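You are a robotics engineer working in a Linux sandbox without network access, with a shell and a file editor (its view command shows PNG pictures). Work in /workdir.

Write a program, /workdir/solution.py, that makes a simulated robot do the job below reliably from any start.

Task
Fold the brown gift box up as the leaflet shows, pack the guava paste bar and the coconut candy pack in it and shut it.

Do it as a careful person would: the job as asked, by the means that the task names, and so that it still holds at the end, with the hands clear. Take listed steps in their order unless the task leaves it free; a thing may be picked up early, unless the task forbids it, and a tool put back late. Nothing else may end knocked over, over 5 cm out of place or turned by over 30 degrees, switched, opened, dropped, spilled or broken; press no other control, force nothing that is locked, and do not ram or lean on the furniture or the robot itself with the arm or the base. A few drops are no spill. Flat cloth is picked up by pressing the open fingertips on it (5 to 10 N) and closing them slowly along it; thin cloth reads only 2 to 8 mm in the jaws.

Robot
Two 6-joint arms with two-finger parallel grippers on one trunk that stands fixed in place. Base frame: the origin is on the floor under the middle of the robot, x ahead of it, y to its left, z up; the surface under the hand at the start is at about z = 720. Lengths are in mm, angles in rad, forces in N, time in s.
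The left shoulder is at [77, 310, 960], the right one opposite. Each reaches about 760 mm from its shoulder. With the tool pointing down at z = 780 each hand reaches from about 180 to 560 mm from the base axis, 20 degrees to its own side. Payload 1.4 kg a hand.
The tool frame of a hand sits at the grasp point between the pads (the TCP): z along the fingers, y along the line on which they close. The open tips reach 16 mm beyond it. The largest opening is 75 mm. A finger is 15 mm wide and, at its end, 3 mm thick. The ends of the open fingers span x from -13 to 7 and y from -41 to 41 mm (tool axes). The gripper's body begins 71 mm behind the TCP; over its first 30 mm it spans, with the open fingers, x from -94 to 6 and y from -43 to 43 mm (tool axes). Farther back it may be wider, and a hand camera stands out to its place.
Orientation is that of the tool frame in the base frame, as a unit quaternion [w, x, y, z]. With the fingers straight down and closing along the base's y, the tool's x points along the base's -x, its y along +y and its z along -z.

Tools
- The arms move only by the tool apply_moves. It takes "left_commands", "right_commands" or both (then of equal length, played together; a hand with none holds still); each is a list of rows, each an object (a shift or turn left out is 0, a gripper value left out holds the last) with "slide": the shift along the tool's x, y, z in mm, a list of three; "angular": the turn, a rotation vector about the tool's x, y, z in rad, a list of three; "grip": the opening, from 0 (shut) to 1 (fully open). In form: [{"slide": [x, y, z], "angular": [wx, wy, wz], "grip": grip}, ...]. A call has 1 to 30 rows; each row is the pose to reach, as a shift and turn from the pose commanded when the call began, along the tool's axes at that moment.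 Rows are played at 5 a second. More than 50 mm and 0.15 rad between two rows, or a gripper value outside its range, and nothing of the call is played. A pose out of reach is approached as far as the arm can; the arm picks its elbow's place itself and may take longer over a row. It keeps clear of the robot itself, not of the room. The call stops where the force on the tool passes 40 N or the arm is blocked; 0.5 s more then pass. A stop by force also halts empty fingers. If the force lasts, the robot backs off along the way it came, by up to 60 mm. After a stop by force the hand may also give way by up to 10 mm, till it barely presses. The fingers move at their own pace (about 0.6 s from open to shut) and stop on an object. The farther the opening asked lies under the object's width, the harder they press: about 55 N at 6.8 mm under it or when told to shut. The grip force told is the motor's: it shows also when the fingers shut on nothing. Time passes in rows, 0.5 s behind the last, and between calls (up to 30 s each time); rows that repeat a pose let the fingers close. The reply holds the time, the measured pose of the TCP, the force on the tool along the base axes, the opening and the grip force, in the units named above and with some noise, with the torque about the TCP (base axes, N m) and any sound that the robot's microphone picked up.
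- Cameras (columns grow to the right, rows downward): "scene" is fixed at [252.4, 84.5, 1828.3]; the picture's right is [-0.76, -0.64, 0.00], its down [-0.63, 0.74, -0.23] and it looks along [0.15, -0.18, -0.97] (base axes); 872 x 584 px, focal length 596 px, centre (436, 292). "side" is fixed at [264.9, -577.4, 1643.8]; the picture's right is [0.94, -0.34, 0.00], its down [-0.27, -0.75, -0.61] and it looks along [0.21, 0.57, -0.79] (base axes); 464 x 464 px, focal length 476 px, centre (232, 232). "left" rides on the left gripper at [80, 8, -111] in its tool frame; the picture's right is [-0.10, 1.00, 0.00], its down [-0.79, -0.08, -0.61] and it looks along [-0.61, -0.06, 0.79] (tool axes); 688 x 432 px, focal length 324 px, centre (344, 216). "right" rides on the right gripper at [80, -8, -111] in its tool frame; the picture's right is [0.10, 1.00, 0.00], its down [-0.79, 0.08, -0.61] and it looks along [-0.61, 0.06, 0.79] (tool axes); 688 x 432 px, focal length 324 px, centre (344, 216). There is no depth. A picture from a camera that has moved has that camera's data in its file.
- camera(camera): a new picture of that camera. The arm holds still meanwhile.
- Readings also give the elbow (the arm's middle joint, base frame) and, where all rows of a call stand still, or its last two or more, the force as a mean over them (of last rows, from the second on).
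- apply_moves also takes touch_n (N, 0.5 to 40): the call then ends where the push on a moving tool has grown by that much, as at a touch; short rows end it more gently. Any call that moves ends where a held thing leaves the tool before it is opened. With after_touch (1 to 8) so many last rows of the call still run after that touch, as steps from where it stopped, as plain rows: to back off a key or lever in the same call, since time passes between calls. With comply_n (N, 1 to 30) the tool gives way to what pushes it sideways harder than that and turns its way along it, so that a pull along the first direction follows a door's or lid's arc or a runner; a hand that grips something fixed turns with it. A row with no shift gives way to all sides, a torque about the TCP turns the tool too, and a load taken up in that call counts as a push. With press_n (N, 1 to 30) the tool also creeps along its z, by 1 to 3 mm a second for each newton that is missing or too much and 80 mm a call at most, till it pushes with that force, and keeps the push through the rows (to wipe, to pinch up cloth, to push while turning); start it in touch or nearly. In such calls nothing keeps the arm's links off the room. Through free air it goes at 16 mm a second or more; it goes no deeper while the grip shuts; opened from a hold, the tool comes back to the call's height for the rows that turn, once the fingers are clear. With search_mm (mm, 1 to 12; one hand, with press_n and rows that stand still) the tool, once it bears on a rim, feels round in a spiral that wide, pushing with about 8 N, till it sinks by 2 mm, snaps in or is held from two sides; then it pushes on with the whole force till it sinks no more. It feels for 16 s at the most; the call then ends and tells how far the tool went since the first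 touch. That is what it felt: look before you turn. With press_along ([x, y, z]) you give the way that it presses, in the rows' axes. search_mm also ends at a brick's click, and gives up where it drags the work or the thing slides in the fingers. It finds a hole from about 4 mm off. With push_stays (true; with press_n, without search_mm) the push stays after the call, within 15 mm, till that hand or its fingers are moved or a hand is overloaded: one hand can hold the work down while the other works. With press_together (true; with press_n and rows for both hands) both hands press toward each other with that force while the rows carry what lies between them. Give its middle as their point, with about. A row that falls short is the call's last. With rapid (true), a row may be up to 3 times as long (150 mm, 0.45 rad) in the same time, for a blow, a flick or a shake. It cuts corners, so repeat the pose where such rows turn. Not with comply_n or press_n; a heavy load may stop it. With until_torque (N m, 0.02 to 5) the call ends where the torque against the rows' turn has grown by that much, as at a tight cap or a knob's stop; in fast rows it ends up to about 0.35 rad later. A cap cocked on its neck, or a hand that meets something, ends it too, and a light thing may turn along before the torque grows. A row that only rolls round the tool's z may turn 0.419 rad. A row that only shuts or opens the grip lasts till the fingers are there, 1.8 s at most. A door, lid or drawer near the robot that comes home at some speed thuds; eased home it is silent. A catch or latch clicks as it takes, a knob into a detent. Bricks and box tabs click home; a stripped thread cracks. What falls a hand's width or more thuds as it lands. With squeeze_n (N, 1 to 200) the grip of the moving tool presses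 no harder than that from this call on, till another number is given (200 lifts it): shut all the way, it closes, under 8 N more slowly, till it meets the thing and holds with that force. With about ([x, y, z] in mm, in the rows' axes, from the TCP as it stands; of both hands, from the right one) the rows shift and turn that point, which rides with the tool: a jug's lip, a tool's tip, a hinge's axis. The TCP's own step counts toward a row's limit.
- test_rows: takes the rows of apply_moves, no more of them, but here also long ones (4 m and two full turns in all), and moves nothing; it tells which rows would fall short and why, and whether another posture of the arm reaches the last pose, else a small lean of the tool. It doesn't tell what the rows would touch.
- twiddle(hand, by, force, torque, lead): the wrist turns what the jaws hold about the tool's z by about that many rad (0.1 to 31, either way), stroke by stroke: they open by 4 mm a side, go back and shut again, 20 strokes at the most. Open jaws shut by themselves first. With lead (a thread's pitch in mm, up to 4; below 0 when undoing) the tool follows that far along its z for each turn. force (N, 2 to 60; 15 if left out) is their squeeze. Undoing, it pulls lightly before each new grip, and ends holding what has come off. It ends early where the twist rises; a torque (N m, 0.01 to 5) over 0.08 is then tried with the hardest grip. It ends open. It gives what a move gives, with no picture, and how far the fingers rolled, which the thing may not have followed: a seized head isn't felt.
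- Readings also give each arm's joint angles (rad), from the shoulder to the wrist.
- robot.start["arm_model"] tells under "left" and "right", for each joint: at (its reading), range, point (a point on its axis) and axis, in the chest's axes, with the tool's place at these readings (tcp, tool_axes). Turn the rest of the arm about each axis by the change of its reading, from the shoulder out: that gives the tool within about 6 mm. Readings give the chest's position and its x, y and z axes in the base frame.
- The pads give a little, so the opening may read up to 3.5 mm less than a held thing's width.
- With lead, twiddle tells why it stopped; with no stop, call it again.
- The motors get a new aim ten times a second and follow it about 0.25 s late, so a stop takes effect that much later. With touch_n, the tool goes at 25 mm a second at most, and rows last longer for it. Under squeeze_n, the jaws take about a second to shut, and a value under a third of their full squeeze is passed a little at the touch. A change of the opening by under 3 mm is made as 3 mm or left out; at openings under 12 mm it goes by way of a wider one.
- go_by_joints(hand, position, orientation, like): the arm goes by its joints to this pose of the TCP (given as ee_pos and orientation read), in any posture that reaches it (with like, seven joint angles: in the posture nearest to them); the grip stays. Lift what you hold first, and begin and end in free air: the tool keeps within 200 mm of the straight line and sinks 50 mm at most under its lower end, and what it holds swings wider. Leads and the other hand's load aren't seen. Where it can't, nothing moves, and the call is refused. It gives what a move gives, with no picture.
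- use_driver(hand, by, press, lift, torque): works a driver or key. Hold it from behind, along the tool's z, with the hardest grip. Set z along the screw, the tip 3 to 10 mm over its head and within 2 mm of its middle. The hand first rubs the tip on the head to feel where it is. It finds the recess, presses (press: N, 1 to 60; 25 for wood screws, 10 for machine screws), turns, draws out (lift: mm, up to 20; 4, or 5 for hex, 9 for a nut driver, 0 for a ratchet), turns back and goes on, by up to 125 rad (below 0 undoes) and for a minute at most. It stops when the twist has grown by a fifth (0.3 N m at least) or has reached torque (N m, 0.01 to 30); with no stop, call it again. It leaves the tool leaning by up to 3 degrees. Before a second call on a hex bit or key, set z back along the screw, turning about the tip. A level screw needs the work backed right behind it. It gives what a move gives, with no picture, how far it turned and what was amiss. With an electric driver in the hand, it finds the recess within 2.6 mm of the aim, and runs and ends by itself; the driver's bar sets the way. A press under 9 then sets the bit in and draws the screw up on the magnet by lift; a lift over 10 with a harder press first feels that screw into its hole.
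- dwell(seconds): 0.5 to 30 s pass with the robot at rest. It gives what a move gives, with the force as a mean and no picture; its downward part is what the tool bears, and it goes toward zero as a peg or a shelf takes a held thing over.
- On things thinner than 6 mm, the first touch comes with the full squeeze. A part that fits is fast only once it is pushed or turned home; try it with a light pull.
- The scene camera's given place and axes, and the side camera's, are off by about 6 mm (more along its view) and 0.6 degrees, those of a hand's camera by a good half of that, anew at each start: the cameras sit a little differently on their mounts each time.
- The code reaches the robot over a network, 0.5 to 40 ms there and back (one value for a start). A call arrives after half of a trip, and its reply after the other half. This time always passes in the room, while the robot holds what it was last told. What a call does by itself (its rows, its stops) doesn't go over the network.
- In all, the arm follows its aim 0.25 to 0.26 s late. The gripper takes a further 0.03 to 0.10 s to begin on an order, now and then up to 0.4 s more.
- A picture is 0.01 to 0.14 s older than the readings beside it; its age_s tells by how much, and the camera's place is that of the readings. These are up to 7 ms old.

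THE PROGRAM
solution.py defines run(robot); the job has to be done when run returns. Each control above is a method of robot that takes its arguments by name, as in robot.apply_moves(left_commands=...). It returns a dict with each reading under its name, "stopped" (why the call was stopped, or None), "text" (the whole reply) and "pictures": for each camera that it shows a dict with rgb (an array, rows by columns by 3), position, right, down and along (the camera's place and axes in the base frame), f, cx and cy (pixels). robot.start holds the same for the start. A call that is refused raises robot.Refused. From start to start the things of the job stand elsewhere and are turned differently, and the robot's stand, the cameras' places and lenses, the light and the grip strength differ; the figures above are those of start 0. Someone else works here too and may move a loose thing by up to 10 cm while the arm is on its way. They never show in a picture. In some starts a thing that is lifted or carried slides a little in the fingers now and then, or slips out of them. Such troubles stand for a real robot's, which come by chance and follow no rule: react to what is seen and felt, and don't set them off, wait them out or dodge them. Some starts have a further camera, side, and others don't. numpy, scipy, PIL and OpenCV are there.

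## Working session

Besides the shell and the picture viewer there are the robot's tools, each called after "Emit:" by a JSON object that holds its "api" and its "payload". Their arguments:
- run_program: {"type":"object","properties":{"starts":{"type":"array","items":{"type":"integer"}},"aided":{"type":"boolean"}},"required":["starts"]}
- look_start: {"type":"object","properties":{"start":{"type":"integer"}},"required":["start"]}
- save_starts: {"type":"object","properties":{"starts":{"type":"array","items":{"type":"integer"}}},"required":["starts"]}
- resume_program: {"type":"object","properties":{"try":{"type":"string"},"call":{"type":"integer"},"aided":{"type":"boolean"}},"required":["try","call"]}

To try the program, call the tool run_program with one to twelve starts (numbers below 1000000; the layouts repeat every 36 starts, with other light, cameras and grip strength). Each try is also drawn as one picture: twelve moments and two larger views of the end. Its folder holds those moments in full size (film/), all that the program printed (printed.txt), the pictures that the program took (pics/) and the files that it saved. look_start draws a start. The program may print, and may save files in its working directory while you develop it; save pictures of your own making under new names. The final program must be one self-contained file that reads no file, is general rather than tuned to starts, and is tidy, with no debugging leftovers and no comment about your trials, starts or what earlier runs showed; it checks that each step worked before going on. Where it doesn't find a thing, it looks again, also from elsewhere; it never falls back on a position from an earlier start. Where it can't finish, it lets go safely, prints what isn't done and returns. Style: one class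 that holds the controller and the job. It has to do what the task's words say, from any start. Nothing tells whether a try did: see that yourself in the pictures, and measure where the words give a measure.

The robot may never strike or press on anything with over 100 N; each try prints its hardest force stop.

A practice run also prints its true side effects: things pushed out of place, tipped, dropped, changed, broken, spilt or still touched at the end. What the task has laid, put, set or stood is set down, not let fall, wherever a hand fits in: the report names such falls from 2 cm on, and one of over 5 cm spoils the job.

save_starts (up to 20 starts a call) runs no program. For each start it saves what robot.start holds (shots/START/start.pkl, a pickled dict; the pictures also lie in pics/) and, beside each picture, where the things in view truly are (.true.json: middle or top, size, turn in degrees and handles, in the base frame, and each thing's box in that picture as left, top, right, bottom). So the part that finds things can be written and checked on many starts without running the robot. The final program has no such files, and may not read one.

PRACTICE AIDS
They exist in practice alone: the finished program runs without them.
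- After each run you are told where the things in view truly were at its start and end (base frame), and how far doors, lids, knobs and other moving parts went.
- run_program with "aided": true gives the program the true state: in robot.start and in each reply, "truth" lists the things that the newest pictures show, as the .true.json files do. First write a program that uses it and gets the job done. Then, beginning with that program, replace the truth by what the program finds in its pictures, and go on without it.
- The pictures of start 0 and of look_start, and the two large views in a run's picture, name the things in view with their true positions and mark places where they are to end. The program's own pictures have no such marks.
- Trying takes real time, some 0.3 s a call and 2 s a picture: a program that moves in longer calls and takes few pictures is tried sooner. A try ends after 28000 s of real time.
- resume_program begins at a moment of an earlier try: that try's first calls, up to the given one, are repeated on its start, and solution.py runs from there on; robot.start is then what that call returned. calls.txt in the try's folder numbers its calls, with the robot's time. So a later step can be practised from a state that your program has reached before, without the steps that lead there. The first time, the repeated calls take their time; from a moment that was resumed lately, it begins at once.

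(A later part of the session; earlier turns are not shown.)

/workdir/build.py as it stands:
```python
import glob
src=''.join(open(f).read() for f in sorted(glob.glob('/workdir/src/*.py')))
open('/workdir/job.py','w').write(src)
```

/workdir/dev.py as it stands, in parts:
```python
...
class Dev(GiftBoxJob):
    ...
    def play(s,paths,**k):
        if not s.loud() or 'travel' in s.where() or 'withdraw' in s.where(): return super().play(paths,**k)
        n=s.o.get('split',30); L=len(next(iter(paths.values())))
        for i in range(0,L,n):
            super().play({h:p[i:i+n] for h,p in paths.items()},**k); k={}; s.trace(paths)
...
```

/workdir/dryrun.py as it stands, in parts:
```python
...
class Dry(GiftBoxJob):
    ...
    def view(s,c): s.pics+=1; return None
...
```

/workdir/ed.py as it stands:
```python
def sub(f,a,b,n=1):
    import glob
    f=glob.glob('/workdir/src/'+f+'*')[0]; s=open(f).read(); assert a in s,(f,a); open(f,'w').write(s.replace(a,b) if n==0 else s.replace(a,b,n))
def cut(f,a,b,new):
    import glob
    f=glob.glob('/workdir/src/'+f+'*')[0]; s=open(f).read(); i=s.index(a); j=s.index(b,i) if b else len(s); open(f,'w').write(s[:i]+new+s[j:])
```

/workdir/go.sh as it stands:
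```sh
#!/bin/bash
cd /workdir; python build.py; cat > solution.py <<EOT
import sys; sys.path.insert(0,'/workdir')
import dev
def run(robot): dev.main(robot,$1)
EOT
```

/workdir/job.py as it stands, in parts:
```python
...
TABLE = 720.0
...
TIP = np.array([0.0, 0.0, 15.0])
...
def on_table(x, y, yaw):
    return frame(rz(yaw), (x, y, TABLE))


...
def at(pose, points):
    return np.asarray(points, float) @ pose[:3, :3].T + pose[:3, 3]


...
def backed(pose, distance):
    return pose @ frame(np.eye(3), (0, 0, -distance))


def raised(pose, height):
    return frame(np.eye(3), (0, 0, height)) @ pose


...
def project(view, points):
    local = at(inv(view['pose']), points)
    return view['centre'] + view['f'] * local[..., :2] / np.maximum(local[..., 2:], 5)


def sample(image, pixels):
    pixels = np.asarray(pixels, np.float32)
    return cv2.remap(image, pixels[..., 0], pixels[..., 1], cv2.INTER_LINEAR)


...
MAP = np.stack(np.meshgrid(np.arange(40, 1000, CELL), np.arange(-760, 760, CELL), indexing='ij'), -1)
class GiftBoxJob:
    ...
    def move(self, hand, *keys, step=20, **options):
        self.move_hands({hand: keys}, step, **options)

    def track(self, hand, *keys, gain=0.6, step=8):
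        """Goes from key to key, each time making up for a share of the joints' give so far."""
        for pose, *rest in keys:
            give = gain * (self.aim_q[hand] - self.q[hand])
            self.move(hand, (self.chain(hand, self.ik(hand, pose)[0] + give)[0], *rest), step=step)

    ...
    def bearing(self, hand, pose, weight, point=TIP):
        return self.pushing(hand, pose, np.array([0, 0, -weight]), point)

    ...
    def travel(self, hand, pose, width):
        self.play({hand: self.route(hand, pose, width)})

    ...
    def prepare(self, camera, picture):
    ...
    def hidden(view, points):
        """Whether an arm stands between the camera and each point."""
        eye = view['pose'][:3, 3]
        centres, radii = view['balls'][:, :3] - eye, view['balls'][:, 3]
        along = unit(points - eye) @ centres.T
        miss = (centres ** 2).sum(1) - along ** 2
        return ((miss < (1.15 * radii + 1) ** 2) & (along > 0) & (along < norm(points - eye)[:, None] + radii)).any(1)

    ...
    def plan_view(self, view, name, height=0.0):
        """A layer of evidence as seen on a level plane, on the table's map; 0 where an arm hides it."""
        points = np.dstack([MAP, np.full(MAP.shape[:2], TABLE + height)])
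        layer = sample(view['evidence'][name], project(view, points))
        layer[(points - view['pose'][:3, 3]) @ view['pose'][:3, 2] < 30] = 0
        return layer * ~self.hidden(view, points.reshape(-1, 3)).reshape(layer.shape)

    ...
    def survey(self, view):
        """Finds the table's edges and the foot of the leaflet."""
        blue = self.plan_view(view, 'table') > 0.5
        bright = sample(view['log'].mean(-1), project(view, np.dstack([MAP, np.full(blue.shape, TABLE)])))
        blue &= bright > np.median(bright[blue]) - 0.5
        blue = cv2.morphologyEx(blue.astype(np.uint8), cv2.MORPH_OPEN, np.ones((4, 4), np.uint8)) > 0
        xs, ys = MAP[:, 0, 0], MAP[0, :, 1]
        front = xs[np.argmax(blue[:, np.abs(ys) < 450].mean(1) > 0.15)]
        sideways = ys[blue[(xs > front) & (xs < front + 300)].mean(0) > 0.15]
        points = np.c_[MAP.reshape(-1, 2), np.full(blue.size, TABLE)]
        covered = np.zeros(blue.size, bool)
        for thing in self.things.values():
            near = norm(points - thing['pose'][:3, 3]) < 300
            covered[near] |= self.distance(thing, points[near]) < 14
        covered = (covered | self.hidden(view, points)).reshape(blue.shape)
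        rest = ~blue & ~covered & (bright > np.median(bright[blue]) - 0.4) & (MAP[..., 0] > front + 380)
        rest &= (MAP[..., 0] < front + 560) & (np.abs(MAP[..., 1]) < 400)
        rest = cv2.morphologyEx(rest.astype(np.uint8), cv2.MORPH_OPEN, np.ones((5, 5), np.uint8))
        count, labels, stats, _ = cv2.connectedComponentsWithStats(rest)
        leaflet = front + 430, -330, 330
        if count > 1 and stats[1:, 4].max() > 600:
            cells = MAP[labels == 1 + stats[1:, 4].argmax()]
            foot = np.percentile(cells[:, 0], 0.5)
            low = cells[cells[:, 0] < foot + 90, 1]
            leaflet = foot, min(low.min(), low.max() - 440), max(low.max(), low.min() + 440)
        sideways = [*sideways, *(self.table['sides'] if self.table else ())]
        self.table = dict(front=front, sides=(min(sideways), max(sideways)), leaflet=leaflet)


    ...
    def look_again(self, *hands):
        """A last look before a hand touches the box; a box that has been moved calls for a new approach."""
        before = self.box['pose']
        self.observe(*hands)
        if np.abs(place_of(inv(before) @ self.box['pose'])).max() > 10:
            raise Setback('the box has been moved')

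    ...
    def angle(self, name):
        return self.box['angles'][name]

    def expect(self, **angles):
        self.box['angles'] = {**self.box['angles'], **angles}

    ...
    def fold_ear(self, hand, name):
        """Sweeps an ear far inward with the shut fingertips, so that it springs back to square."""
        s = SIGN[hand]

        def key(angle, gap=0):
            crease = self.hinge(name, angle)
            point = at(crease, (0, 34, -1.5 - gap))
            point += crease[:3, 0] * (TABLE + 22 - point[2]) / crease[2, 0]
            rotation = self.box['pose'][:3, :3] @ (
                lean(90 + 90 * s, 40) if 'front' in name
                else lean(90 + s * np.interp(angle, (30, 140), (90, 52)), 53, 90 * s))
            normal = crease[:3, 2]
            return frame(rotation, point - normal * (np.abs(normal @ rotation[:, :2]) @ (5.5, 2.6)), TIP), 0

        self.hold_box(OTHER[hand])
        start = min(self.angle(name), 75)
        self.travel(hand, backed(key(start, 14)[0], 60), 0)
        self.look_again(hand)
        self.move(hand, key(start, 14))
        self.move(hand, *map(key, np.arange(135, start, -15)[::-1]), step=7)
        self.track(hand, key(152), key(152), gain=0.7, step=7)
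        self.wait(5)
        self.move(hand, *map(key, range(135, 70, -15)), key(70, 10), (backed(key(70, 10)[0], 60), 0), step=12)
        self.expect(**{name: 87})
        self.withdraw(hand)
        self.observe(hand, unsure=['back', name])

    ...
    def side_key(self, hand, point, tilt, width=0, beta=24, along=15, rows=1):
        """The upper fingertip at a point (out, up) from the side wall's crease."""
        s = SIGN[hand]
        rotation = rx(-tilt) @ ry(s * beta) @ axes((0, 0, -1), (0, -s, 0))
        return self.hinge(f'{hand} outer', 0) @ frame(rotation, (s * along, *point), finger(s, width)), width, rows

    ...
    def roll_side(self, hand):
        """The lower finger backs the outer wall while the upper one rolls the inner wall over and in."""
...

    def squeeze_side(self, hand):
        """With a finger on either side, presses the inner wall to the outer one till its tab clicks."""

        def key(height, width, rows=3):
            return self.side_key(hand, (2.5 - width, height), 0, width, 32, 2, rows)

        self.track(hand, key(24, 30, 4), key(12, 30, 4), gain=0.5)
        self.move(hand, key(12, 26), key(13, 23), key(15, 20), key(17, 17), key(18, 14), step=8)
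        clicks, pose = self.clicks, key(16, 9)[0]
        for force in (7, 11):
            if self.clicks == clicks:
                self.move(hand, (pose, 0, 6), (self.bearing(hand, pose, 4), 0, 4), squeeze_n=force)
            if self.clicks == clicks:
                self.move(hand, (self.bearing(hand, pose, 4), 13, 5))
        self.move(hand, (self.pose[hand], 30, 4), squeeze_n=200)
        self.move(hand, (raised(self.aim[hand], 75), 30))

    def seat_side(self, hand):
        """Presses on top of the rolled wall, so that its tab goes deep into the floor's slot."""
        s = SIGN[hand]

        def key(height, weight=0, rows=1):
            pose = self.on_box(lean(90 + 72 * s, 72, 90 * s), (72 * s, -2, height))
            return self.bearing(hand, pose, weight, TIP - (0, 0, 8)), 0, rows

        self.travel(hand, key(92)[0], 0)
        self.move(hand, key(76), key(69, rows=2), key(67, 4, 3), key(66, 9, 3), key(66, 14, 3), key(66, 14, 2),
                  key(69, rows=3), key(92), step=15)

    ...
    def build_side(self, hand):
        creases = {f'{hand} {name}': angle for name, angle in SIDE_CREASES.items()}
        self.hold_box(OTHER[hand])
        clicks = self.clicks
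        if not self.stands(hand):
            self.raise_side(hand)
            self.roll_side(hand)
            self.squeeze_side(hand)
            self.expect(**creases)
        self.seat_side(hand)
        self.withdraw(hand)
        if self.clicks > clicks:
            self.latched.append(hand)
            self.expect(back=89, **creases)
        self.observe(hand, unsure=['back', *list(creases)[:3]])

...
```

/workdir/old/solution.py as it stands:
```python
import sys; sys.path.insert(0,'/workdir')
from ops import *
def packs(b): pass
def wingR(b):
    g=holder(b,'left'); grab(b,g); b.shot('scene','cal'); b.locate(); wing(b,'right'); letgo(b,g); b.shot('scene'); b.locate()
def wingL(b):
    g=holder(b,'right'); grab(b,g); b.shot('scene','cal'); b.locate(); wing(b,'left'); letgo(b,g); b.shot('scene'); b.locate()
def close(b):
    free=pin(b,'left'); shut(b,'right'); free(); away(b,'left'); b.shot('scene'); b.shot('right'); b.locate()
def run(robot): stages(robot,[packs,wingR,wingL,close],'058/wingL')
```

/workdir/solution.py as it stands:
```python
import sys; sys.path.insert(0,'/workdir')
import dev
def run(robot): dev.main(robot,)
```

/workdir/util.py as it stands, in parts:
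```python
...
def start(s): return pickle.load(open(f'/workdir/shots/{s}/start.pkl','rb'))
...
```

```bash
cd /workdir; cat > e.py <<'E'
from ed import *
sub('c','''        layer[(points - view['pose'][:3, 3]) @ view['pose'][:3, 2] < 30] = 0
        return layer * ~self.hidden(view, points.reshape(-1, 3)).reshape(layer.shape)''','''        layer[(points - view['pose'][:3, 3]) @ view['pose'][:3, 2] < 30] = 0
        return layer''')
sub('c',"layer = sample(view['evidence'][name], project(view, points))","layer = sample(view['evidence'][name] * view['clear'], project(view, points))")
sub('c',"covered = (covered | self.hidden(view, points)).reshape(blue.shape)","covered = covered.reshape(blue.shape) | (sample(view['clear'], project(view, plane)) == 0)")
sub('c',"""        bright = sample(view['log'].mean(-1), project(view, np.dstack([MAP, np.full(blue.shape, TABLE)])))""","""        plane = np.dstack([MAP, np.full(blue.shape, TABLE)])
        bright = sample(view['log'].mean(-1), project(view, plane))""")
sub('c',"points = np.c_[MAP.reshape(-1, 2), np.full(blue.size, TABLE)]","points = plane.reshape(-1, 3)")
E
python e.py; ./go.sh "verbose=('roll_side','squeeze_side','seat_side'),split=3,tries=1"; cat > t8.py <<'E'
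from dryrun import *
import resource
o=[]
for n in range(36):
    j=Dry(n); v=j.prepare('scene',j.robot.start['pictures']['scene']); t=j.T['brown gift box']; j.box['pose']=on_table(*t['centre'][:2],t['yaw']); j.survey(v); o.append(round(j.table['leaflet'][0]))
print(o,resource.getrusage(0).ru_maxrss)
E
python t8.py
```

```text
[724, 647, 668, 660, 656, 657, 624, 740, 700, 688, 804, 740, 704, 744, 697, 648, 624, 702, 792, 604, 612, 644, 784, 676, 680, 684, 832, 684, 712, 652, 680, 746, 784, 644, 676, 776] 323812
```

Emit:
{"api": "resume_program", "payload": {"try": "069_start24", "call": 311, "aided": true}}

```text
start 24: the program ran to its end; ended at 581 s after 54 calls; force stops 0; side effects: sweets box front is still touched; picture: runs/070_start24/film.png
truly, at the start (base frame, mm): brown gift box middle [352.0, -17.0, 721.0], turned -141.0 degrees; guava paste bar middle [338.0, 247.0, 730.0], turned -106.0 degrees; brown gift box inside top [355.0, -20.0, 723.0], turned -141.0 degrees; coconut candy pack middle [378.0, -389.0, 729.0], turned -44.0 degrees; brown gift box front wall middle [300.0, 48.0, 721.0], turned to 0.0 degrees (shut 90.0, open 0.0); brown gift box right front ear middle [217.0, -21.0, 721.0], turned to -0.0 degrees (shut 90.0, open 0.0); brown gift box left front ear middle [385.0, 114.0, 721.0], turned to -0.0 degrees (shut 90.0, open 0.0); brown gift box right back ear middle [320.0, -148.0, 721.0], turned to 0.0 degrees (shut 90.0, open 0.0); brown gift box right wall top middle [232.0, -114.0, 721.0], turned to -0.0 degrees (shut 90.0, open 0.0); brown gift box right outer wall middle [259.0, -92.0, 721.0], turned to -0.0 degrees (shut 90.0, open 0.0); brown gift box right inner wall middle [205.0, -135.0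, 721.0], turned to -0.0 degrees (shut 90.0, open 0.0); brown gift box right lid wing middle [378.0, -207.0, 721.0], turned to 0.0 degrees (shut 90.0, open 0.0); brown gift box left outer wall middle [446.0, 59.0, 721.0], turned to -0.0 degrees (shut 90.0, open 0.0); brown gift box back wall middle [405.0, -81.0, 721.0], turned to -0.0 degrees (shut 90.0, open 0.0); brown gift box lid middle [456.0, -145.0, 721.0], turned to -0.0 degrees (shut 90.0, open 0.0); brown gift box left wall top middle [473.0, 81.0, 721.0], turned to -0.0 degrees (shut 90.0, open 0.0)
truly, at the end (base frame, mm): brown gift box middle [416.0, 3.0, 722.0], turned -89.0 degrees; guava paste bar middle [339.0, 411.0, 730.0], turned -180.0 degrees; brown gift box inside top [420.0, 3.0, 723.0], turned -89.0 degrees; coconut candy pack middle [374.0, -483.0, 729.0], turned 0.0 degrees; brown gift box right front ear middle [389.0, -83.0, 752.0], turned to 89.4 degrees (shut 90.0, open 0.0); brown gift box right wall top middle [418.0, -82.0, 784.0], turned to 94.6 degrees (shut 90.0, open 0.0); brown gift box right inner wall middle [418.0, -78.0, 753.0], turned to 84.7 degrees (shut 90.0, open 0.0); brown gift box front wall middle [364.0, 2.0, 753.0], turned to 89.0 degrees (shut 90.0, open 0.0); brown gift box right outer wall middle [418.0, -85.0, 753.0], turned to 89.6 degrees (shut 90.0, open 0.0); brown gift box right back ear middle [447.0, -81.0, 752.0], turned to 89.4 degrees (shut 90.0, open 0.0); brown gift box back wall middle [468.0, 5.0, 753.0], turned to 89.3 degrees (shut 90.0, open 0.0); brown gift box right lid wing middle [482.0, -95.0, 833.0], turned to 0.0 degrees (shut 90.0, open 0.0); brown gift box lid middle [480.0, 5.0, 833.0], turned to -12.9 degrees (shut 90.0, open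 0.0); brown gift box left front ear middle [385.0, 88.0, 752.0], turned to 89.4 degrees (shut 90.0, open 0.0); brown gift box left inner wall middle [414.0, 85.0, 753.0], turned to 84.6 degrees (shut 90.0, open 0.0); brown gift box left wall top middle [414.0, 88.0, 784.0], turned to 94.7 degrees (shut 90.0, open 0.0)
truly, parts that move: brown gift box front wall turns from 90 (shut) to 0 (open) degrees: 0 at the start, 0 to 91.3 on the way, 89 at the end; brown gift box right front ear turns from 90 (shut) to 0 (open) degrees: -0 at the start, -0 to 150.4 on the way, 89.4 at the end; brown gift box left front ear turns from 90 (shut) to 0 (open) degrees: -0 at the start, -0 to 155.5 on the way, 89.4 at the end; brown gift box right back ear turns from 90 (shut) to 0 (open) degrees: 0 at the start, -73 to 145.1 on the way, 89.4 at the end; brown gift box right wall top turns from 90 (shut) to 0 (open) degrees: -0 at the start, -0 to 99.4 on the way, 94.6 at the end; brown gift box right outer wall turns from 90 (shut) to 0 (open) degrees: -0 at the start, -0 to 90.4 on the way, 89.6 at the end; brown gift box right inner wall turns from 90 (shut) to 0 (open) degrees: -0 at the start, -0 to 103.7 on the way, 84.7 at the end; brown gift box right lid wing turns from 90 (shut) to 0 (open) degrees: 0 at the start, 0 to 0 on the way, 0 at the end
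```

```bash
cd /workdir; cut -c1-190 runs/070_start24/log.txt | sed 's/ box\[.*\] t[0-9]*//; s/  */ /g; s/stopped in row.*left the tool.*/freed/' | tail -48
```

```text
319 530 . roll_side l[-92.2 -14.7 76. ] lag[ 2.6 -0.3 0.3] w64.5 front=89 Rfe=89 Lfe=91 Rbe=89 Rstrip=95 Router=90 Rinner=85 Louter=90 Lstrip=13 Lbe=90 Linn
320 531 . roll_side l[-85. -15.1 72.9] lag[ 2.9 -0.4 0.2] w64.5 Lstrip=25 Linner=13
321 532 . roll_side l[-78.8 -15.6 68.3] lag[2.8 0. 0.8] w61.4 Lstrip=41
322 532 . roll_side l[-74. -15.1 63.5] lag[2. 0.7 1.4] w58.6 Lstrip=56
323 533 . roll_side l[-70.7 -14.1 60.1] lag[0.4 1.2 0.2] w55.5 Lstrip=69 Linner=12
324 534 . roll_side l[-69.2 -13.7 55.4] lag[-1. 2.3 -1. ] w50.5 Lstrip=82 Linner=10
325 535 . roll_side l[-68.8 -11.8 52.2] lag[-2.5 2.2 -3.8] w45.6 Lstrip=92
326 536 . roll_side l[-71. -10. 47.9] lag[-2.8 1.5 -5.9] w38.8 Lstrip=99 Linner=16
327 537 . roll_side l[-75.1 -7.7 43.1] lag[-1.5 0.2 -6.8] w28.8 Linner=38
328 538 . squeeze_side l[-74.4 -2.2 32.5] lag[-2.2 -1.4 -7. ] w28.8 back=89 Linner=51
329 539 . squeeze_side l[-74. -0.5 28.6] lag[-2.6 -1.8 -6.6] w28.8 Lfe=90 Linner=54
330 540 . squeeze_side l[-73.8 1.6 21.5] lag[-3.2 -4.6 -8.5] w28.8 Linner=58
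331 541 . squeeze_side l[-73.9 1.6 17.7] lag[-3.2 -4.8 -7.6] w28.8 Linner=59
332 542 . squeeze_side l[-76.1 2.8 18. ] lag[-1.6 -5.1 -4.7] w27.0 Lstrip=98 Linner=62
333 543 . squeeze_side l[-76.5 2. 18. ] lag[-2.7 -4.2 -3.7] w24.2 Lstrip=89 Linner=74
334 544 . squeeze_side l[-78.3 2.4 18.4] lag[-2.3 -4.6 -2. ] w21.1 Lstrip=82 Linner=85
335 546 !! ['freed
336 547 . squeeze_side l[-83. -3.7 16.5] lag[0.8 1.5 1.9] w17.1 Louter=90 Lstrip=71 Linner=104
337 549 . squeeze_side l[-84.2 -3.4 16.8] lag[0.5 1.1 2.6] w13.9 Lstrip=70 Linner=108
338 550 . squeeze_side l[-85. -3.5 16.6] lag[-0. 1.1 1.6] w9.0 Linner=111
339 551 . squeeze_side l[-85.1 -3.4 16.6] lag[-1.1 1.2 0.7] w9.0 
340 552 . squeeze_side l[-85.2 -4.2 16.4] lag[-7.5 -9.8 -9.2] w9.0 
341 553 . squeeze_side l[-86.3 -3.5 16.6] lag[ -8.5 -14.5 -12.7] w9.0 
342 554 . squeeze_side l[-86.2 -9. 11.9] lag[-8.7 -9.1 -8.2] w13.0 Linner=109
343 555 . squeeze_side l[-86.2 -9.1 12. ] lag[-8.6 -8.9 -8.2] w13.0 
344 556 . squeeze_side l[-85.4 -9.7 11.5] lag[-5.2 -0.6 -1. ] w8.7 Lstrip=77 Linner=104
345 558 . squeeze_side l[-85.5 -9.1 11.8] lag[-0.7 6.8 5.5] w8.7 
346 559 . squeeze_side l[-85.5 -9.8 11.7] lag[-7.1 -4.3 -4.5] w8.7 
347 559 . squeeze_side l[-86.3 -9.5 11.6] lag[-8.5 -8.5 -7.7] w8.7 
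348 561 . squeeze_side l[-87.8 -12.1 9.6] lag[-7. -6. -5.8] w13.0 Lstrip=79 Linner=101
349 562 . squeeze_side l[-87.8 -12.1 9.6] lag[-7. -5.9 -5.8] w13.0 
350 563 . squeeze_side l[-88.8 -14.4 8.3] lag[-1. 0.6 -0.3] w29.8 Linner=100
351 563 . squeeze_side l[-86.8 -14.3 8.3] lag[-1.2 1.9 1.1] w29.8 
352 564 . squeeze_side l[-89.5 -14.3 63. ] lag[1.3 1.8 2.5] w29.8 
353 565 . squeeze_side l[-90.1 -14.7 82.2] lag[2. 2.2 2.1] w29.8 
355 570 . seat_side l[-70.1 -4.5 73.8] lag[-1.9 2.3 -1.4] w0.0 
356 572 !! ['heard: click']
356 572 . seat_side l[-70.7 -5.5 67.6] lag[ -3.7 0.3 -11.2] w0.0 Lstrip=80 Linner=99
357 573 . seat_side l[-70.6 -5.3 65.5] lag[ -8.4 -6.3 -30. ] w0.0 Lstrip=86 Linner=93
358 574 . seat_side l[-72.2 -4.3 63.8] lag[-12.4 -16.1 -49.5] w0.0 Lstrip=95 Linner=84
359 575 . seat_side l[-71.4 -5.2 63.4] lag[-15.2 -18.3 -56. ] w0.0 
360 576 . seat_side l[-71.5 -4.8 65.2] lag[ -6.3 -5.8 -21. ] w0.0 
361 577 . seat_side l[-70.8 -5.2 78.3] lag[-1.2 3.1 2.1] w0.0 
362 578 . seat_side l[-71. -3.8 91.3] lag[-1. 1.6 0.6] w0.0 
365 581 obs build_side [419.1 2.2 -89.4] l[ 2.1 -1.1 2.2] err[ 2.7 -1.1 -0.7] front=89 Rfe=89 Lfe=89 Rbe=89 Rstrip=95(-7) Router=90 Rinner=85(+7) back=89 lid=-13 Lstrip=95(-7) Linner=8
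365 581 ck 365
365 581 ## fold the tuck panel cpu 2
365 581 END cpu 2
```

```bash
cd /workdir; cat > e.py <<'E'
from ed import *
cut('f','    def squeeze_side','    def seat_side','''    def squeeze_side(self, hand):
        """With a finger on either side, nips the inner wall to the outer one step by step, till its tab drops in."""

        def key(height, width, rows=3):
            return self.side_key(hand, (min(2.5 - width, -9), height), 0, width, 32, 2, rows)

        if at(self.aim[hand], TIP)[2] > TABLE + 70:
            self.travel(hand, key(85, 30)[0], 30)
            self.look_again(hand)
            self.track(hand, key(75, 30), gain=0.8)
        self.track(hand, key(24, 30, 4), key(12, 30, 4), gain=0.5)
        self.move(hand, key(12, 26), key(13, 23), key(15, 20), key(17, 17), step=8)
        clicks = self.clicks
        for width in np.arange(14, 8.9, -0.7):
            if self.clicks == clicks:
                self.move(hand, (key(19, 12)[0], 17.5, 2), (key(19, 12)[0], width, 3), (key(11, 12)[0], width, 3),
                          squeeze_n=7)
        self.move(hand, (self.pose[hand], 30, 4), squeeze_n=200)
        self.move(hand, (raised(self.aim[hand], 75), 30))

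''')
sub('f','''            self.roll_side(hand)
            self.squeeze_side(hand)
            self.expect(**creases)
''','''            self.roll_side(hand)
        self.squeeze_side(hand)
        self.expect(**creases)
''')
sub('f','''        start = min(self.angle(name), 75)
        self.travel(hand, backed(key(start, 14)[0], 60), 0)
        self.look_again(hand)
        self.move(hand, key(start, 14))
''','''        start = min(self.angle(name), 75)
        gap = np.interp(start, (-40, 0), (27, 14))
        self.travel(hand, backed(key(start, gap)[0], 60), 0)
        self.look_again(hand)
        self.move(hand, key(start, gap))
''')
E
python e.py; ./go.sh "verbose=('fold_ear',),split=3,tries=1"; sed -i "s/if not s.loud() or 'travel' in s.where() or 'withdraw' in s.where()/if not s.loud() or any(f.name in ('travel','withdraw','hold_box') for f in traceback.extract_stack())/" dev.py; cat > tr.sh <<'E'
#!/bin/bash
d=$(ls -d /workdir/runs/* | tail -1); grep -v "^/workdir" $d/log.txt | sed 's/ box\[[^]]*\] t[0-9]*//; s/  */ /g; s/stopped in row.*left the tool.*/freed/; s/\[ /[/g; s/^ *\([0-9]*\) [0-9]* /\1 /' | cut -c1-${W:-170} | tail -${1:-40}
E
chmod +x tr.sh
```

```text
(no output)
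```

Emit:
{"api": "resume_program", "payload": {"try": "069_start0", "call": 185, "aided": true}}

```text
start 0: the program ran to its end; ended at 382 s after 54 calls; force stops 0; side effects: sweets box front is still touched; picture: runs/071_start0/film.png
truly, at the start (base frame, mm): brown gift box middle [388.0, -30.0, 721.0], turned -74.0 degrees; guava paste bar middle [537.0, 252.0, 730.0], turned 142.0 degrees; brown gift box inside top [392.0, -29.0, 723.0], turned -74.0 degrees; coconut candy pack middle [570.0, -299.0, 729.0], turned 52.0 degrees; brown gift box left inner wall middle [335.0, 151.0, 721.0], turned to -0.0 degrees (shut 90.0, open 0.0); brown gift box right inner wall middle [441.0, -211.0, 721.0], turned to -0.0 degrees (shut 90.0, open 0.0); brown gift box right front ear middle [340.0, -156.0, 721.0], turned to -0.0 degrees (shut 90.0, open 0.0); brown gift box right wall top middle [431.0, -179.0, 721.0], turned to -0.0 degrees (shut 90.0, open 0.0); brown gift box left wall top middle [344.0, 118.0, 721.0], turned to -0.0 degrees (shut 90.0, open 0.0)
truly, at the end (base frame, mm): brown gift box middle [423.0, 1.0, 722.0], turned -90.0 degrees; guava paste bar middle [488.0, 471.0, 730.0], turned -180.0 degrees; brown gift box inside top [427.0, 1.0, 723.0], turned -90.0 degrees; coconut candy pack middle [570.0, -299.0, 729.0], turned 52.0 degrees; brown gift box right front ear middle [371.0, -107.0, 752.0], turned to 0.0 degrees (shut 90.0, open 0.0); brown gift box front wall middle [370.0, 1.0, 753.0], turned to 88.8 degrees (shut 90.0, open 0.0); brown gift box right outer wall middle [423.0, -119.0, 722.0], turned to 0.5 degrees (shut 90.0, open 0.0); brown gift box right wall top middle [423.0, -154.0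, 722.0], turned to -0.0 degrees (shut 90.0, open 0.0); brown gift box back wall middle [485.0, 1.0, 751.0], turned to 69.5 degrees (shut 90.0, open 0.0); brown gift box right back ear middle [491.0, -106.0, 747.0], turned to -16.4 degrees (shut 90.0, open 0.0); brown gift box right inner wall middle [423.0, -188.0, 722.0], turned to 0.0 degrees (shut 90.0, open 0.0); brown gift box right lid wing middle [520.0, -99.0, 825.0], turned to -0.3 degrees (shut 90.0, open 0.0); brown gift box lid middle [519.0, 1.0, 825.0], turned to -7.1 degrees (shut 90.0, open 0.0); brown gift box left front ear middle [370.0, 108.0, 752.0], turned to 0.1 degrees (shut 90.0, open 0.0); brown gift box left back ear middle [465.0, 95.0, 757.0], turned to 66.6 degrees (shut 90.0, open 0.0); brown gift box left outer wall middle [422.0, 121.0, 722.0], turned to 0.4 degrees (shut 90.0, open 0.0)
truly, parts that move: brown gift box left inner wall turns from 90 (shut) to 0 (open) degrees: -0 at the start, -0 to -0 on the way, 0 at the end; brown gift box right inner wall turns from 90 (shut) to 0 (open) degrees: -0 at the start, -0 to -0 on the way, 0 at the end; brown gift box right front ear turns from 90 (shut) to 0 (open) degrees: -0 at the start, -0 to -0 on the way, 0 at the end; brown gift box right wall top turns from 90 (shut) to 0 (open) degrees: -0 at the start, -0 to -0 on the way, -0 at the end; brown gift box left wall top turns from 90 (shut) to 0 (open) degrees: -0 at the start, -0 to -0 on the way, 0 at the end; brown gift box right outer wall turns from 90 (shut) to 0 (open) degrees: -0 at the start, -0 to 0.5 on the way, 0.5 at the end; brown gift box front wall turns from 90 (shut) to 0 (open) degrees: 0 at the start, 0 to 90.9 on the way, 88.8 at the end; brown gift box left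 front ear turns from 90 (shut) to 0 (open) degrees: -0 at the start, -0 to 0.1 on the way, 0.1 at the end
```

```bash
cd /workdir; ./tr.sh 42
```

```text
185 ck 185
185 ## fold the left back ear panel cpu 1
188 obs hold_box/grip_wall/look_again [383. -6.1 -3.4] r[-0.8 -1.1 -1.4] err[1.7 -0.6 -0.4] front=26 back=90 Rbe=-28 lid=-7
200 obs fold_ear/hold_box/release_box [441. 0.6 -57.8] r[-1.7 1.2 1.8] err[2. -0.9 0.2] Lbe=-28 lid=-7 tuck=17(+5)
203 obs hold_box/grip_wall/look_again [440.7 0.5 -57.8] r[-0.8 1.4 -0.4] err[1.3 -1. 0.1] front=45 back=87 Rbe=-28 lid=-7 tuck=17(+3)
213 obs fold_ear/hold_box [423.6 -0. -89.7] l[0.5 -0.2 0.9] err[1.4 -1. -0.2] front=89 back=82 Rbe=-28 lid=-7 tuck=17(+3)
216 obs fold_ear/look_again [423.7 0.1 -89.8] l[-1.1 -1.3 1.8] err[1.5 -0.9 -0.2] front=89 back=82 Lbe=-28 Rbe=-28
217 . fold_ear l[-117.2 90.8 23.8] lag[4.4 5.8 6.7] w0.0 front=89 back=82 Lbe=-28 Rbe=-28
218 . fold_ear l[-106. 90.5 12.7] lag[5.6 6.4 8.6] w0.0 
219 . fold_ear l[-112.1 73. 10.5] lag[2.3 7.3 10.7] w0.0 Lbe=-12
220 . fold_ear l[-120. 58.9 11.4] lag[2.5 6.3 9.8] w0.0 Lbe=5
221 . fold_ear l[-123.3 47.4 11. ] lag[3.5 4.7 10.3] w0.0 Lbe=21
222 . fold_ear l[-121. 36.1 12. ] lag[5. 2.7 9.4] w0.0 Lbe=35
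223 . fold_ear l[-114.9 24.6 13.4] lag[7.4 2.8 8.2] w0.0 Lbe=52
224 . fold_ear l[-103.1 11.6 8.6] lag[8.5 9.3 13.2] w0.0 back=79 Lbe=62
225 . fold_ear l[-87.8 6.9 8.5] lag[7.7 12.8 13.5] w0.0 back=78 Lbe=79
226 . fold_ear l[-73.3 7.5 6.4] lag[6.2 17.3 15.7] w0.0 back=77 Lbe=93
227 . fold_ear l[-70.7 8. 6. ] lag[7.1 19. 16.1] w0.0 Lbe=97
228 . fold_ear l[-61.6 16.7 11. ] lag[6.6 24.5 20.6] w0.0 front=90 back=67 Lbe=110
229 . fold_ear l[-58.9 18.5 12. ] lag[6.7 27.4 22.8] w0.0 back=64 Lbe=114
230 . fold_ear l[-58.1 24.3 15.1] lag[5.2 27.9 23.8] w0.0 back=54 Lbe=117 Rbe=-17
232 . fold_ear l[-68.6 17.2 10.2] lag[5. 9.9 11.9] w0.0 front=90 back=63 Lbe=96 Rbe=-16
233 . fold_ear l[-95.9 10.6 13.9] lag[6. 9. 8.] w0.0 back=67 Lbe=68
234 . fold_ear l[-116.9 19.5 15.3] lag[5.3 7.6 6.4] w0.0 back=70 Lbe=67
235 . fold_ear l[-137.1 13.5 31.2] lag[2.2 7.9 8.5] w0.0 
236 . fold_ear l[-160.6 7. 49.7] lag[2.4 8.7 8.2] w0.0 
239 obs fold_ear [423.9 -0.5 -90. ] l[0.8 -0.7 1.8] err[1.4 -1.2 -0.3] front=89 back=70 Lbe=67 Rbe=-16 lid=-7
239 ## fold the left back ear panel cpu 4
239 END cpu 4
```

```bash
cd /workdir; cat > e.py <<'E'
from ed import *
sub('f','(min(2.5 - width, -9), height)','(2.5 - width, height)')
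sub('f','''        self.move(hand, key(start, gap))
        self.move(hand, *map(key, np.arange(135, start, -15)[::-1]), step=7)
        self.track(hand, key(152), key(152), gain=0.7, step=7)
''','''        self.track(hand, (backed(key(start, gap)[0], 30), 0), key(start, gap), step=15)
        self.track(hand, *map(key, np.arange(135, start, -20)[::-1]), key(152), key(152), gain=0.7, step=7)
''')
E
python e.py; ./go.sh "verbose=('fold_ear','squeeze_side','seat_side'),split=30,count=5"
```

```text
(no output)
```

Emit:
{"api": "resume_program", "payload": {"try": "069_start0", "call": 185, "aided": true}}

```text
start 0: the program ran to its end; ended at 626 s after 194 calls; force stops 0; side effects: sweets box front is still touched; picture: runs/072_start0/film.png
truly, at the start (base frame, mm): brown gift box middle [388.0, -30.0, 721.0], turned -74.0 degrees; guava paste bar middle [537.0, 252.0, 730.0], turned 142.0 degrees; brown gift box inside top [392.0, -29.0, 723.0], turned -74.0 degrees; coconut candy pack middle [570.0, -299.0, 729.0], turned 52.0 degrees; brown gift box left inner wall middle [335.0, 151.0, 721.0], turned to -0.0 degrees (shut 90.0, open 0.0); brown gift box right inner wall middle [441.0, -211.0, 721.0], turned to -0.0 degrees (shut 90.0, open 0.0); brown gift box right front ear middle [340.0, -156.0, 721.0], turned to -0.0 degrees (shut 90.0, open 0.0); brown gift box right wall top middle [431.0, -179.0, 721.0], turned to -0.0 degrees (shut 90.0, open 0.0); brown gift box left wall top middle [344.0, 118.0, 721.0], turned to -0.0 degrees (shut 90.0, open 0.0)
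truly, at the end (base frame, mm): brown gift box middle [419.0, -3.0, 722.0], turned -90.0 degrees; guava paste bar middle [488.0, 471.0, 730.0], turned -180.0 degrees; brown gift box inside top [423.0, -3.0, 723.0], turned -90.0 degrees; coconut candy pack middle [570.0, -299.0, 729.0], turned 52.0 degrees; brown gift box left wall top middle [419.0, 82.0, 784.0], turned to 94.5 degrees (shut 90.0, open 0.0); brown gift box left inner wall middle [419.0, 79.0, 753.0], turned to 84.8 degrees (shut 90.0, open 0.0); brown gift box front wall middle [367.0, -3.0, 753.0], turned to 90.0 degrees (shut 90.0, open 0.0); brown gift box left outer wall middle [419.0, 86.0, 753.0], turned to 89.6 degrees (shut 90.0, open 0.0); brown gift box left back ear middle [448.0, 82.0, 752.0], turned to 89.4 degrees (shut 90.0, open 0.0); brown gift box back wall middle [471.0, -3.0, 753.0], turned to 88.9 degrees (shut 90.0, open 0.0); brown gift box left lid wing middle [479.0, 97.0, 834.0], turned to 0.1 degrees (shut 90.0, open 0.0); brown gift box lid middle [479.0, -3.0, 834.0], turned to -7.2 degrees (shut 90.0, open 0.0); brown gift box right front ear middle [390.0, -87.0, 752.0], turned to 90.6 degrees (shut 90.0, open 0.0); brown gift box right back ear middle [449.0, -90.0, 752.0], turned to 83.5 degrees (shut 90.0, open 0.0); brown gift box tuck flap middle [482.0, -3.0, 911.0], turned to 17.3 degrees (shut 90.0, open 0.0); brown gift box right outer wall middle [419.0, -123.0, 722.0], turned to 0.6 degrees (shut 90.0, open 0.0)
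truly, parts that move: brown gift box left inner wall turns from 90 (shut) to 0 (open) degrees: -0 at the start, -0 to 109.9 on the way, 84.8 at the end; brown gift box right inner wall turns from 90 (shut) to 0 (open) degrees: -0 at the start, -0 to -0 on the way, 0 at the end; brown gift box right front ear turns from 90 (shut) to 0 (open) degrees: -0 at the start, -0 to 154.7 on the way, 90.6 at the end; brown gift box right wall top turns from 90 (shut) to 0 (open) degrees: -0 at the start, -0 to -0 on the way, -0 at the end; brown gift box left wall top turns from 90 (shut) to 0 (open) degrees: -0 at the start, -0 to 98.5 on the way, 94.5 at the end; brown gift box tuck flap turns from 90 (shut) to 0 (open) degrees: 17.2 at the start, 17.2 to 17.3 on the way, 17.3 at the end; brown gift box lid turns from 90 (shut) to 0 (open) degrees: -7.1 at the start, -7.3 to -7 on the way, -7.2 at the end; brown gift box left lid wing turns from 90 (shut) to 0 (open) degrees: 0.1 at the start, 0.1 to 0.1 on the way, 0.1 at the end
```

```bash
cd /workdir; W=130 ./tr.sh 200 | grep -v "hold_box\|look_again" | awk '/## fold the (left|right) front/{skip=1} /## (lock|fold the (left|right) back)/{skip=0} !skip || /obs/' | sed 's/fold_ear //; s/squeeze_side //' | head -90
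```

```text
185 ck 185
185 ## fold the left back ear panel cpu 0
217 . l[-126.1 94.6 36.8] lag[5. 6.1 7.2] w0.0 front=89 back=82 Lbe=-28 Rbe=-28
218 . l[-102.1 95.4 19.6] lag[5. 5.4 6.1] w0.0 lid=-7
219 . l[-112.1 72.5 14.1] lag[2.5 6.5 11.1] w0.0 Lbe=-10
220 . l[-119.2 62.5 17.6] lag[2.6 6.2 11.1] w0.0 back=84 Lbe=1
221 . l[-121.2 51.6 19.1] lag[3.2 5.3 9.6] w0.0 Lbe=16
222 . l[-120.6 40.5 19. ] lag[5.8 3.6 8.8] w0.0 Lbe=31
223 . l[-114.1 29.9 18.9] lag[8.3 2.3 8.6] w0.0 Lbe=49
224 . l[-101.5 18.1 16.4] lag[8. 5.5 11.1] w0.0 Lbe=73
225 . l[-87.7 14.6 19.1] lag[6.9 8. 11.1] w0.0 Lbe=92
226 . l[-76.3 17.2 17.5] lag[7.8 9.6 12.8] w0.0 Lbe=108
227 . l[-65.3 22.1 17.8] lag[7.7 11.5 14.1] w0.0 Lbe=126
228 . l[-58.4 29.1 21.2] lag[6.7 12.5 11.4] w0.0 back=77 Lbe=142
229 . l[-58. 30.3 19.7] lag[5.3 12.1 10.6] w0.0 Lbe=144
231 . l[-161.4 9.2 49.7] lag[3.2 6.8 8.1] w0.0 Lbe=84
234 obs [423.6 -1.7 -90.1] l[0.7 0.3 2. ] err[1.8 -0.7 -0.1] front=89 back=77 Lbe=84 Rbe=-28 lid=-7
234 ck 234
253 obs [423.6 -1.8 -90.1] l[0.3 -0.5 2. ] err[1.8 -0.8 -0.1] front=89 Lfe=90 back=77 Lbe=84 Rbe=-28 lid=-7
253 ## lock the left side wall cpu 4
284 . l[-74.3 -3. 25.1] lag[-2.3 1.9 -2. ] w28.8 Linner=57 Lstrip=98 front=90 Louter=90 back=86 Lbe=90 Rbe=-25
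285 . l[-74.5 -1.4 16.1] lag[-2.3 0.1 -3.8] w28.8 Linner=61
286 !! ['freed
287 . l[-81.7 -4.9 15.8] lag[-0.4 2.7 2.5] w17.0 Linner=109 Lstrip=70
288 . l[-84.2 -3.3 13.3] lag[-0.5 1.1 -0.9] w13.0 
289 . l[-84.2 -3.7 12.9] lag[-0.5 1.5 -0.6] w13.0 
290 . l[-83.6 -3.4 12.8] lag[-1. 1.1 -0.4] w13.0 
291 . l[-83.1 -4.1 13.5] lag[-1.6 1.8 -1.1] w13.0 
292 . l[-84.7 -4.8 15.5] lag[-0. 2.6 -3.2] w11.5 
293 . l[-83.7 -3.9 13.1] lag[-0.9 1.7 -0.8] w10.3 
294 . l[-83.9 -3.4 12.8] lag[-0.7 1.2 -0.5] w11.3 
295 . l[-84.6 -3.1 16.4] lag[-0.1 0.8 -4.1] w8.9 Linner=110 front=89
296 . l[-85.2 -4.9 13.4] lag[0.4 1.6 2.8] w29.8 Linner=109
297 . l[-86.6 -5.2 88.4] lag[1.7 1.7 2.7] w29.8 
299 . seat_side l[-70.9 -4. 90.2] lag[-1.1 1.8 1.7] w0.0 
302 obs build_side [422.7 -3.4 -90.3] l[1.3 0.6 1.8] err[2.1 -0.4 -0.5] Linner=108(-13) Lstrip=70(+15) front=89 Lfe=90 back=86 Rbe
302 ## lock the left side wall cpu 8
306 . l[-75.6 -2.6 78.1] lag[-0.4 1.2 -1.3] w30.0 Linner=107
307 . l[-74.5 -1.9 25.2] lag[-1.5 0.2 -0.7] w30.0 
308 . l[-75.4 -3.8 13.1] lag[-1.1 1.6 -0.1] w30.0 
309 . l[-79.5 -4.3 16.4] lag[-2.7 2. 1.9] w17.0 
310 . l[-80.6 -4.1 14.2] lag[-4.1 1.9 -1.8] w13.0 
311 . l[-80.5 -3.1 13.6] lag[-4.2 0.9 -1.3] w13.2 
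312 . l[-80.5 -4. 16.1] lag[-4.2 1.7 -3.7] w12.0 
313 . l[-80.9 -3.3 15.1] lag[-3.7 1.1 -2.7] w12.5 
314 . l[-80.7 -3.5 16.8] lag[-4. 1.2 -4.4] w11.0 
315 . l[-80.5 -4.1 13.8] lag[-4.2 1.8 -1.4] w9.1 Linner=110
316 . l[-80.9 -5.1 13.9] lag[-3.8 2.8 -1.5] w10.3 Linner=101 Lstrip=78
317 !! ['heard: click']
317 . l[-81.8 -4.4 14.9] lag[-2.8 2.1 -2.5] w9.4 Lstrip=80 back=88
318 . l[-82.6 -8. 13.1] lag[0.6 3.4 1.7] w30.2 Linner=99
319 . l[-83.5 -7.6 86.3] lag[1.3 2.7 3.3] w30.2 
321 . seat_side l[-71.2 -4.5 88.8] lag[-0.8 2.3 3.1] w0.0 Linner=84 Lstrip=95
324 obs build_side [422.6 -3.2 -90. ] l[1.8 0.3 1.7] err[2.1 -0.2 -0.2] Linner=85(+7) Lstrip=94(-6) front=89 Lfe=89 back=89 Rbe=-2
324 ck 324
324 ## fold the right back ear panel cpu 9
343 . r[131. 90.3 40.5] lag[-10.1 5.4 1.8] w0.0 front=90
344 . r[108. 87.6 19.8] lag[-10.8 7.6 3.3] w0.0 
345 . r[112.5 72.4 16.6] lag[-7. 5.9 7.5] w0.0 Rbe=-15
346 . r[120.6 60.5 20.6] lag[-7.1 5.4 6.4] w0.0 Rbe=-0
347 . r[123.3 49.3 20.5] lag[-8.5 4.3 5.7] w0.0 Rbe=17
348 . r[122.1 37.6 18.4] lag[-11. 3.3 7.5] w0.0 Rbe=32
349 . r[113.1 27. 20.7] lag[-10.9 2.1 6.8] w0.0 Rbe=51
350 . r[104. 16.3 19.2] lag[-12.3 4.6 7.8] w0.0 Rbe=70
351 . r[89.6 13.1 19.5] lag[-11.7 6.4 8.8] w0.0 Rbe=90
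352 . r[75.8 15.1 18.1] lag[-10.7 8. 10.9] w0.0 Rbe=110
353 . r[65.5 20.7 19. ] lag[-9.8 9.3 11.5] w0.0 Rbe=126
354 . r[62. 25.6 18. ] lag[-11.6 11.8 12.4] w0.0 Rbe=137
355 . r[60.6 27.7 19.2] lag[-11.4 11.6 11.5] w0.0 Rbe=143
357 . r[165.1 6.1 52.6] lag[-7. 7.6 5.4] w0.0 Rbe=84
360 obs [420.2 -5. -90. ] r[0.6 0.6 1. ] err[1.4 -2.2 0. ] Linner=85(+7) Lstrip=94(-6) front=90 Louter=90 back=89 Lbe=89 
360 ck 360
379 obs [420.3 -4.7 -89.9] r[0.3 1.2 0.8] err[1.5 -1.9 0.1] Linner=85(+7) Rfe=91(-3) Lstrip=94(-6) front=90 Louter=90 bac
```

```bash
cd /workdir; cat > e.py <<'E'
from ed import *
cut('f','    def squeeze_side','    def seat_side','''    def squeeze_side(self, hand):
        """Nips the inner wall to the outer one and strokes down on both, till its tab clicks into the floor."""

        def key(height, width, rows=3):
            return self.side_key(hand, (2.5 - width, height), 0, width, 32, 2, rows)

        if at(self.aim[hand], TIP)[2] > TABLE + 70:
            self.travel(hand, key(85, 30)[0], 30)
            self.look_again(hand)
            self.track(hand, key(75, 30), gain=0.8)
        self.track(hand, key(24, 30, 4), key(12, 30, 4), gain=0.5)
        self.move(hand, key(12, 26), key(13, 23), key(15, 20), key(17, 17), step=8)
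        clicks = self.clicks
        for force in (6, 8):
            if self.clicks == clicks:
                self.track(hand, (key(22, 10)[0], 15, 4), gain=0.5)
                self.move(hand, (self.aim[hand], 0, 6), squeeze_n=force)
            for weight in (7, 12, 17):
                if self.clicks == clicks and at(self.pose[hand], TIP)[2] > TABLE + 12:
                    self.move(hand, (self.bearing(hand, key(18, 10)[0], weight), 0, 5))
            self.move(hand, (self.pose[hand], 0, 3))
        self.move(hand, (self.pose[hand], 30, 4), squeeze_n=200)
        self.move(hand, (raised(self.aim[hand], 75), 30))

''')
E
python e.py; ./go.sh "verbose=('squeeze_side','seat_side'),split=30,count=4"
```

```text
(no output)
```

Emit:
{"api": "resume_program", "payload": {"try": "069_start19", "call": 219, "aided": true}}

```text
start 19: the program ran to its end; ended at 609 s after 151 calls; force stops 0; side effects: sweets box front is still touched; picture: runs/073_start19/film.png
truly, at the start (base frame, mm): brown gift box middle [337.0, 17.0, 721.0], turned -71.0 degrees; guava paste bar middle [584.0, 294.0, 730.0], turned 7.0 degrees; brown gift box inside top [341.0, 19.0, 723.0], turned -71.0 degrees; coconut candy pack middle [570.0, -366.0, 729.0], turned -40.0 degrees; brown gift box left inner wall middle [276.0, 196.0, 721.0], turned to -0.0 degrees (shut 90.0, open 0.0); brown gift box left wall top middle [287.0, 164.0, 721.0], turned to -0.0 degrees (shut 90.0, open 0.0); brown gift box right inner wall middle [398.0, -161.0, 721.0], turned to -0.0 degrees (shut 90.0, open 0.0); brown gift box left outer wall middle [298.0, 131.0, 721.0], turned to -0.0 degrees (shut 90.0, open 0.0); brown gift box left back ear middle [379.0, 145.0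, 721.0], turned to 0.0 degrees (shut 90.0, open 0.0)
truly, at the end (base frame, mm): brown gift box middle [431.0, 1.0, 722.0], turned -90.0 degrees; guava paste bar middle [584.0, 294.0, 730.0], turned 7.0 degrees; brown gift box inside top [435.0, 1.0, 723.0], turned -90.0 degrees; coconut candy pack middle [570.0, -366.0, 729.0], turned -40.0 degrees; brown gift box left front ear middle [401.0, 86.0, 752.0], turned to 89.4 degrees (shut 90.0, open 0.0); brown gift box left wall top middle [431.0, 86.0, 784.0], turned to 94.7 degrees (shut 90.0, open 0.0); brown gift box left inner wall middle [431.0, 83.0, 753.0], turned to 84.6 degrees (shut 90.0, open 0.0); brown gift box left outer wall middle [431.0, 90.0, 753.0], turned to 89.6 degrees (shut 90.0, open 0.0); brown gift box front wall middle [379.0, 1.0, 753.0], turned to 88.8 degrees (shut 90.0, open 0.0); brown gift box left back ear middle [460.0, 86.0, 752.0], turned to 89.4 degrees (shut 90.0, open 0.0); brown gift box back wall middle [483.0, 1.0, 753.0], turned to 89.3 degrees (shut 90.0, open 0.0); brown gift box left lid wing middle [484.0, 101.0, 835.0], turned to 0.2 degrees (shut 90.0, open 0.0); brown gift box lid middle [484.0, 1.0, 835.0], turned to -0.3 degrees (shut 90.0, open 0.0); brown gift box right front ear middle [401.0, -84.0, 752.0], turned to 89.4 degrees (shut 90.0, open 0.0); brown gift box right inner wall middle [431.0, -80.0, 753.0], turned to 84.5 degrees (shut 90.0, open 0.0); brown gift box right wall top middle [431.0, -84.0, 784.0], turned to 94.8 degrees (shut 90.0, open 0.0)
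truly, parts that move: brown gift box left inner wall turns from 90 (shut) to 0 (open) degrees: -0 at the start, -0 to 109.6 on the way, 84.6 at the end; brown gift box left wall top turns from 90 (shut) to 0 (open) degrees: -0 at the start, -0 to 99.2 on the way, 94.7 at the end; brown gift box right inner wall turns from 90 (shut) to 0 (open) degrees: -0 at the start, -0 to 108.5 on the way, 84.5 at the end; brown gift box left outer wall turns from 90 (shut) to 0 (open) degrees: -0 at the start, -0 to 90.4 on the way, 89.6 at the end; brown gift box left back ear turns from 90 (shut) to 0 (open) degrees: 0 at the start, -33.2 to 147.6 on the way, 89.4 at the end; brown gift box left lid wing turns from 90 (shut) to 0 (open) degrees: 0 at the start, -0.2 to 0.2 on the way, 0.2 at the end; brown gift box right wall top turns from 90 (shut) to 0 (open) degrees: -0 at the start, -0 to 99.2 on the way, 94.8 at the end; brown gift box left front ear turns from 90 (shut) to 0 (open) degrees: -0 at the start, -0 to 152.5 on the way, 89.4 at the end
```

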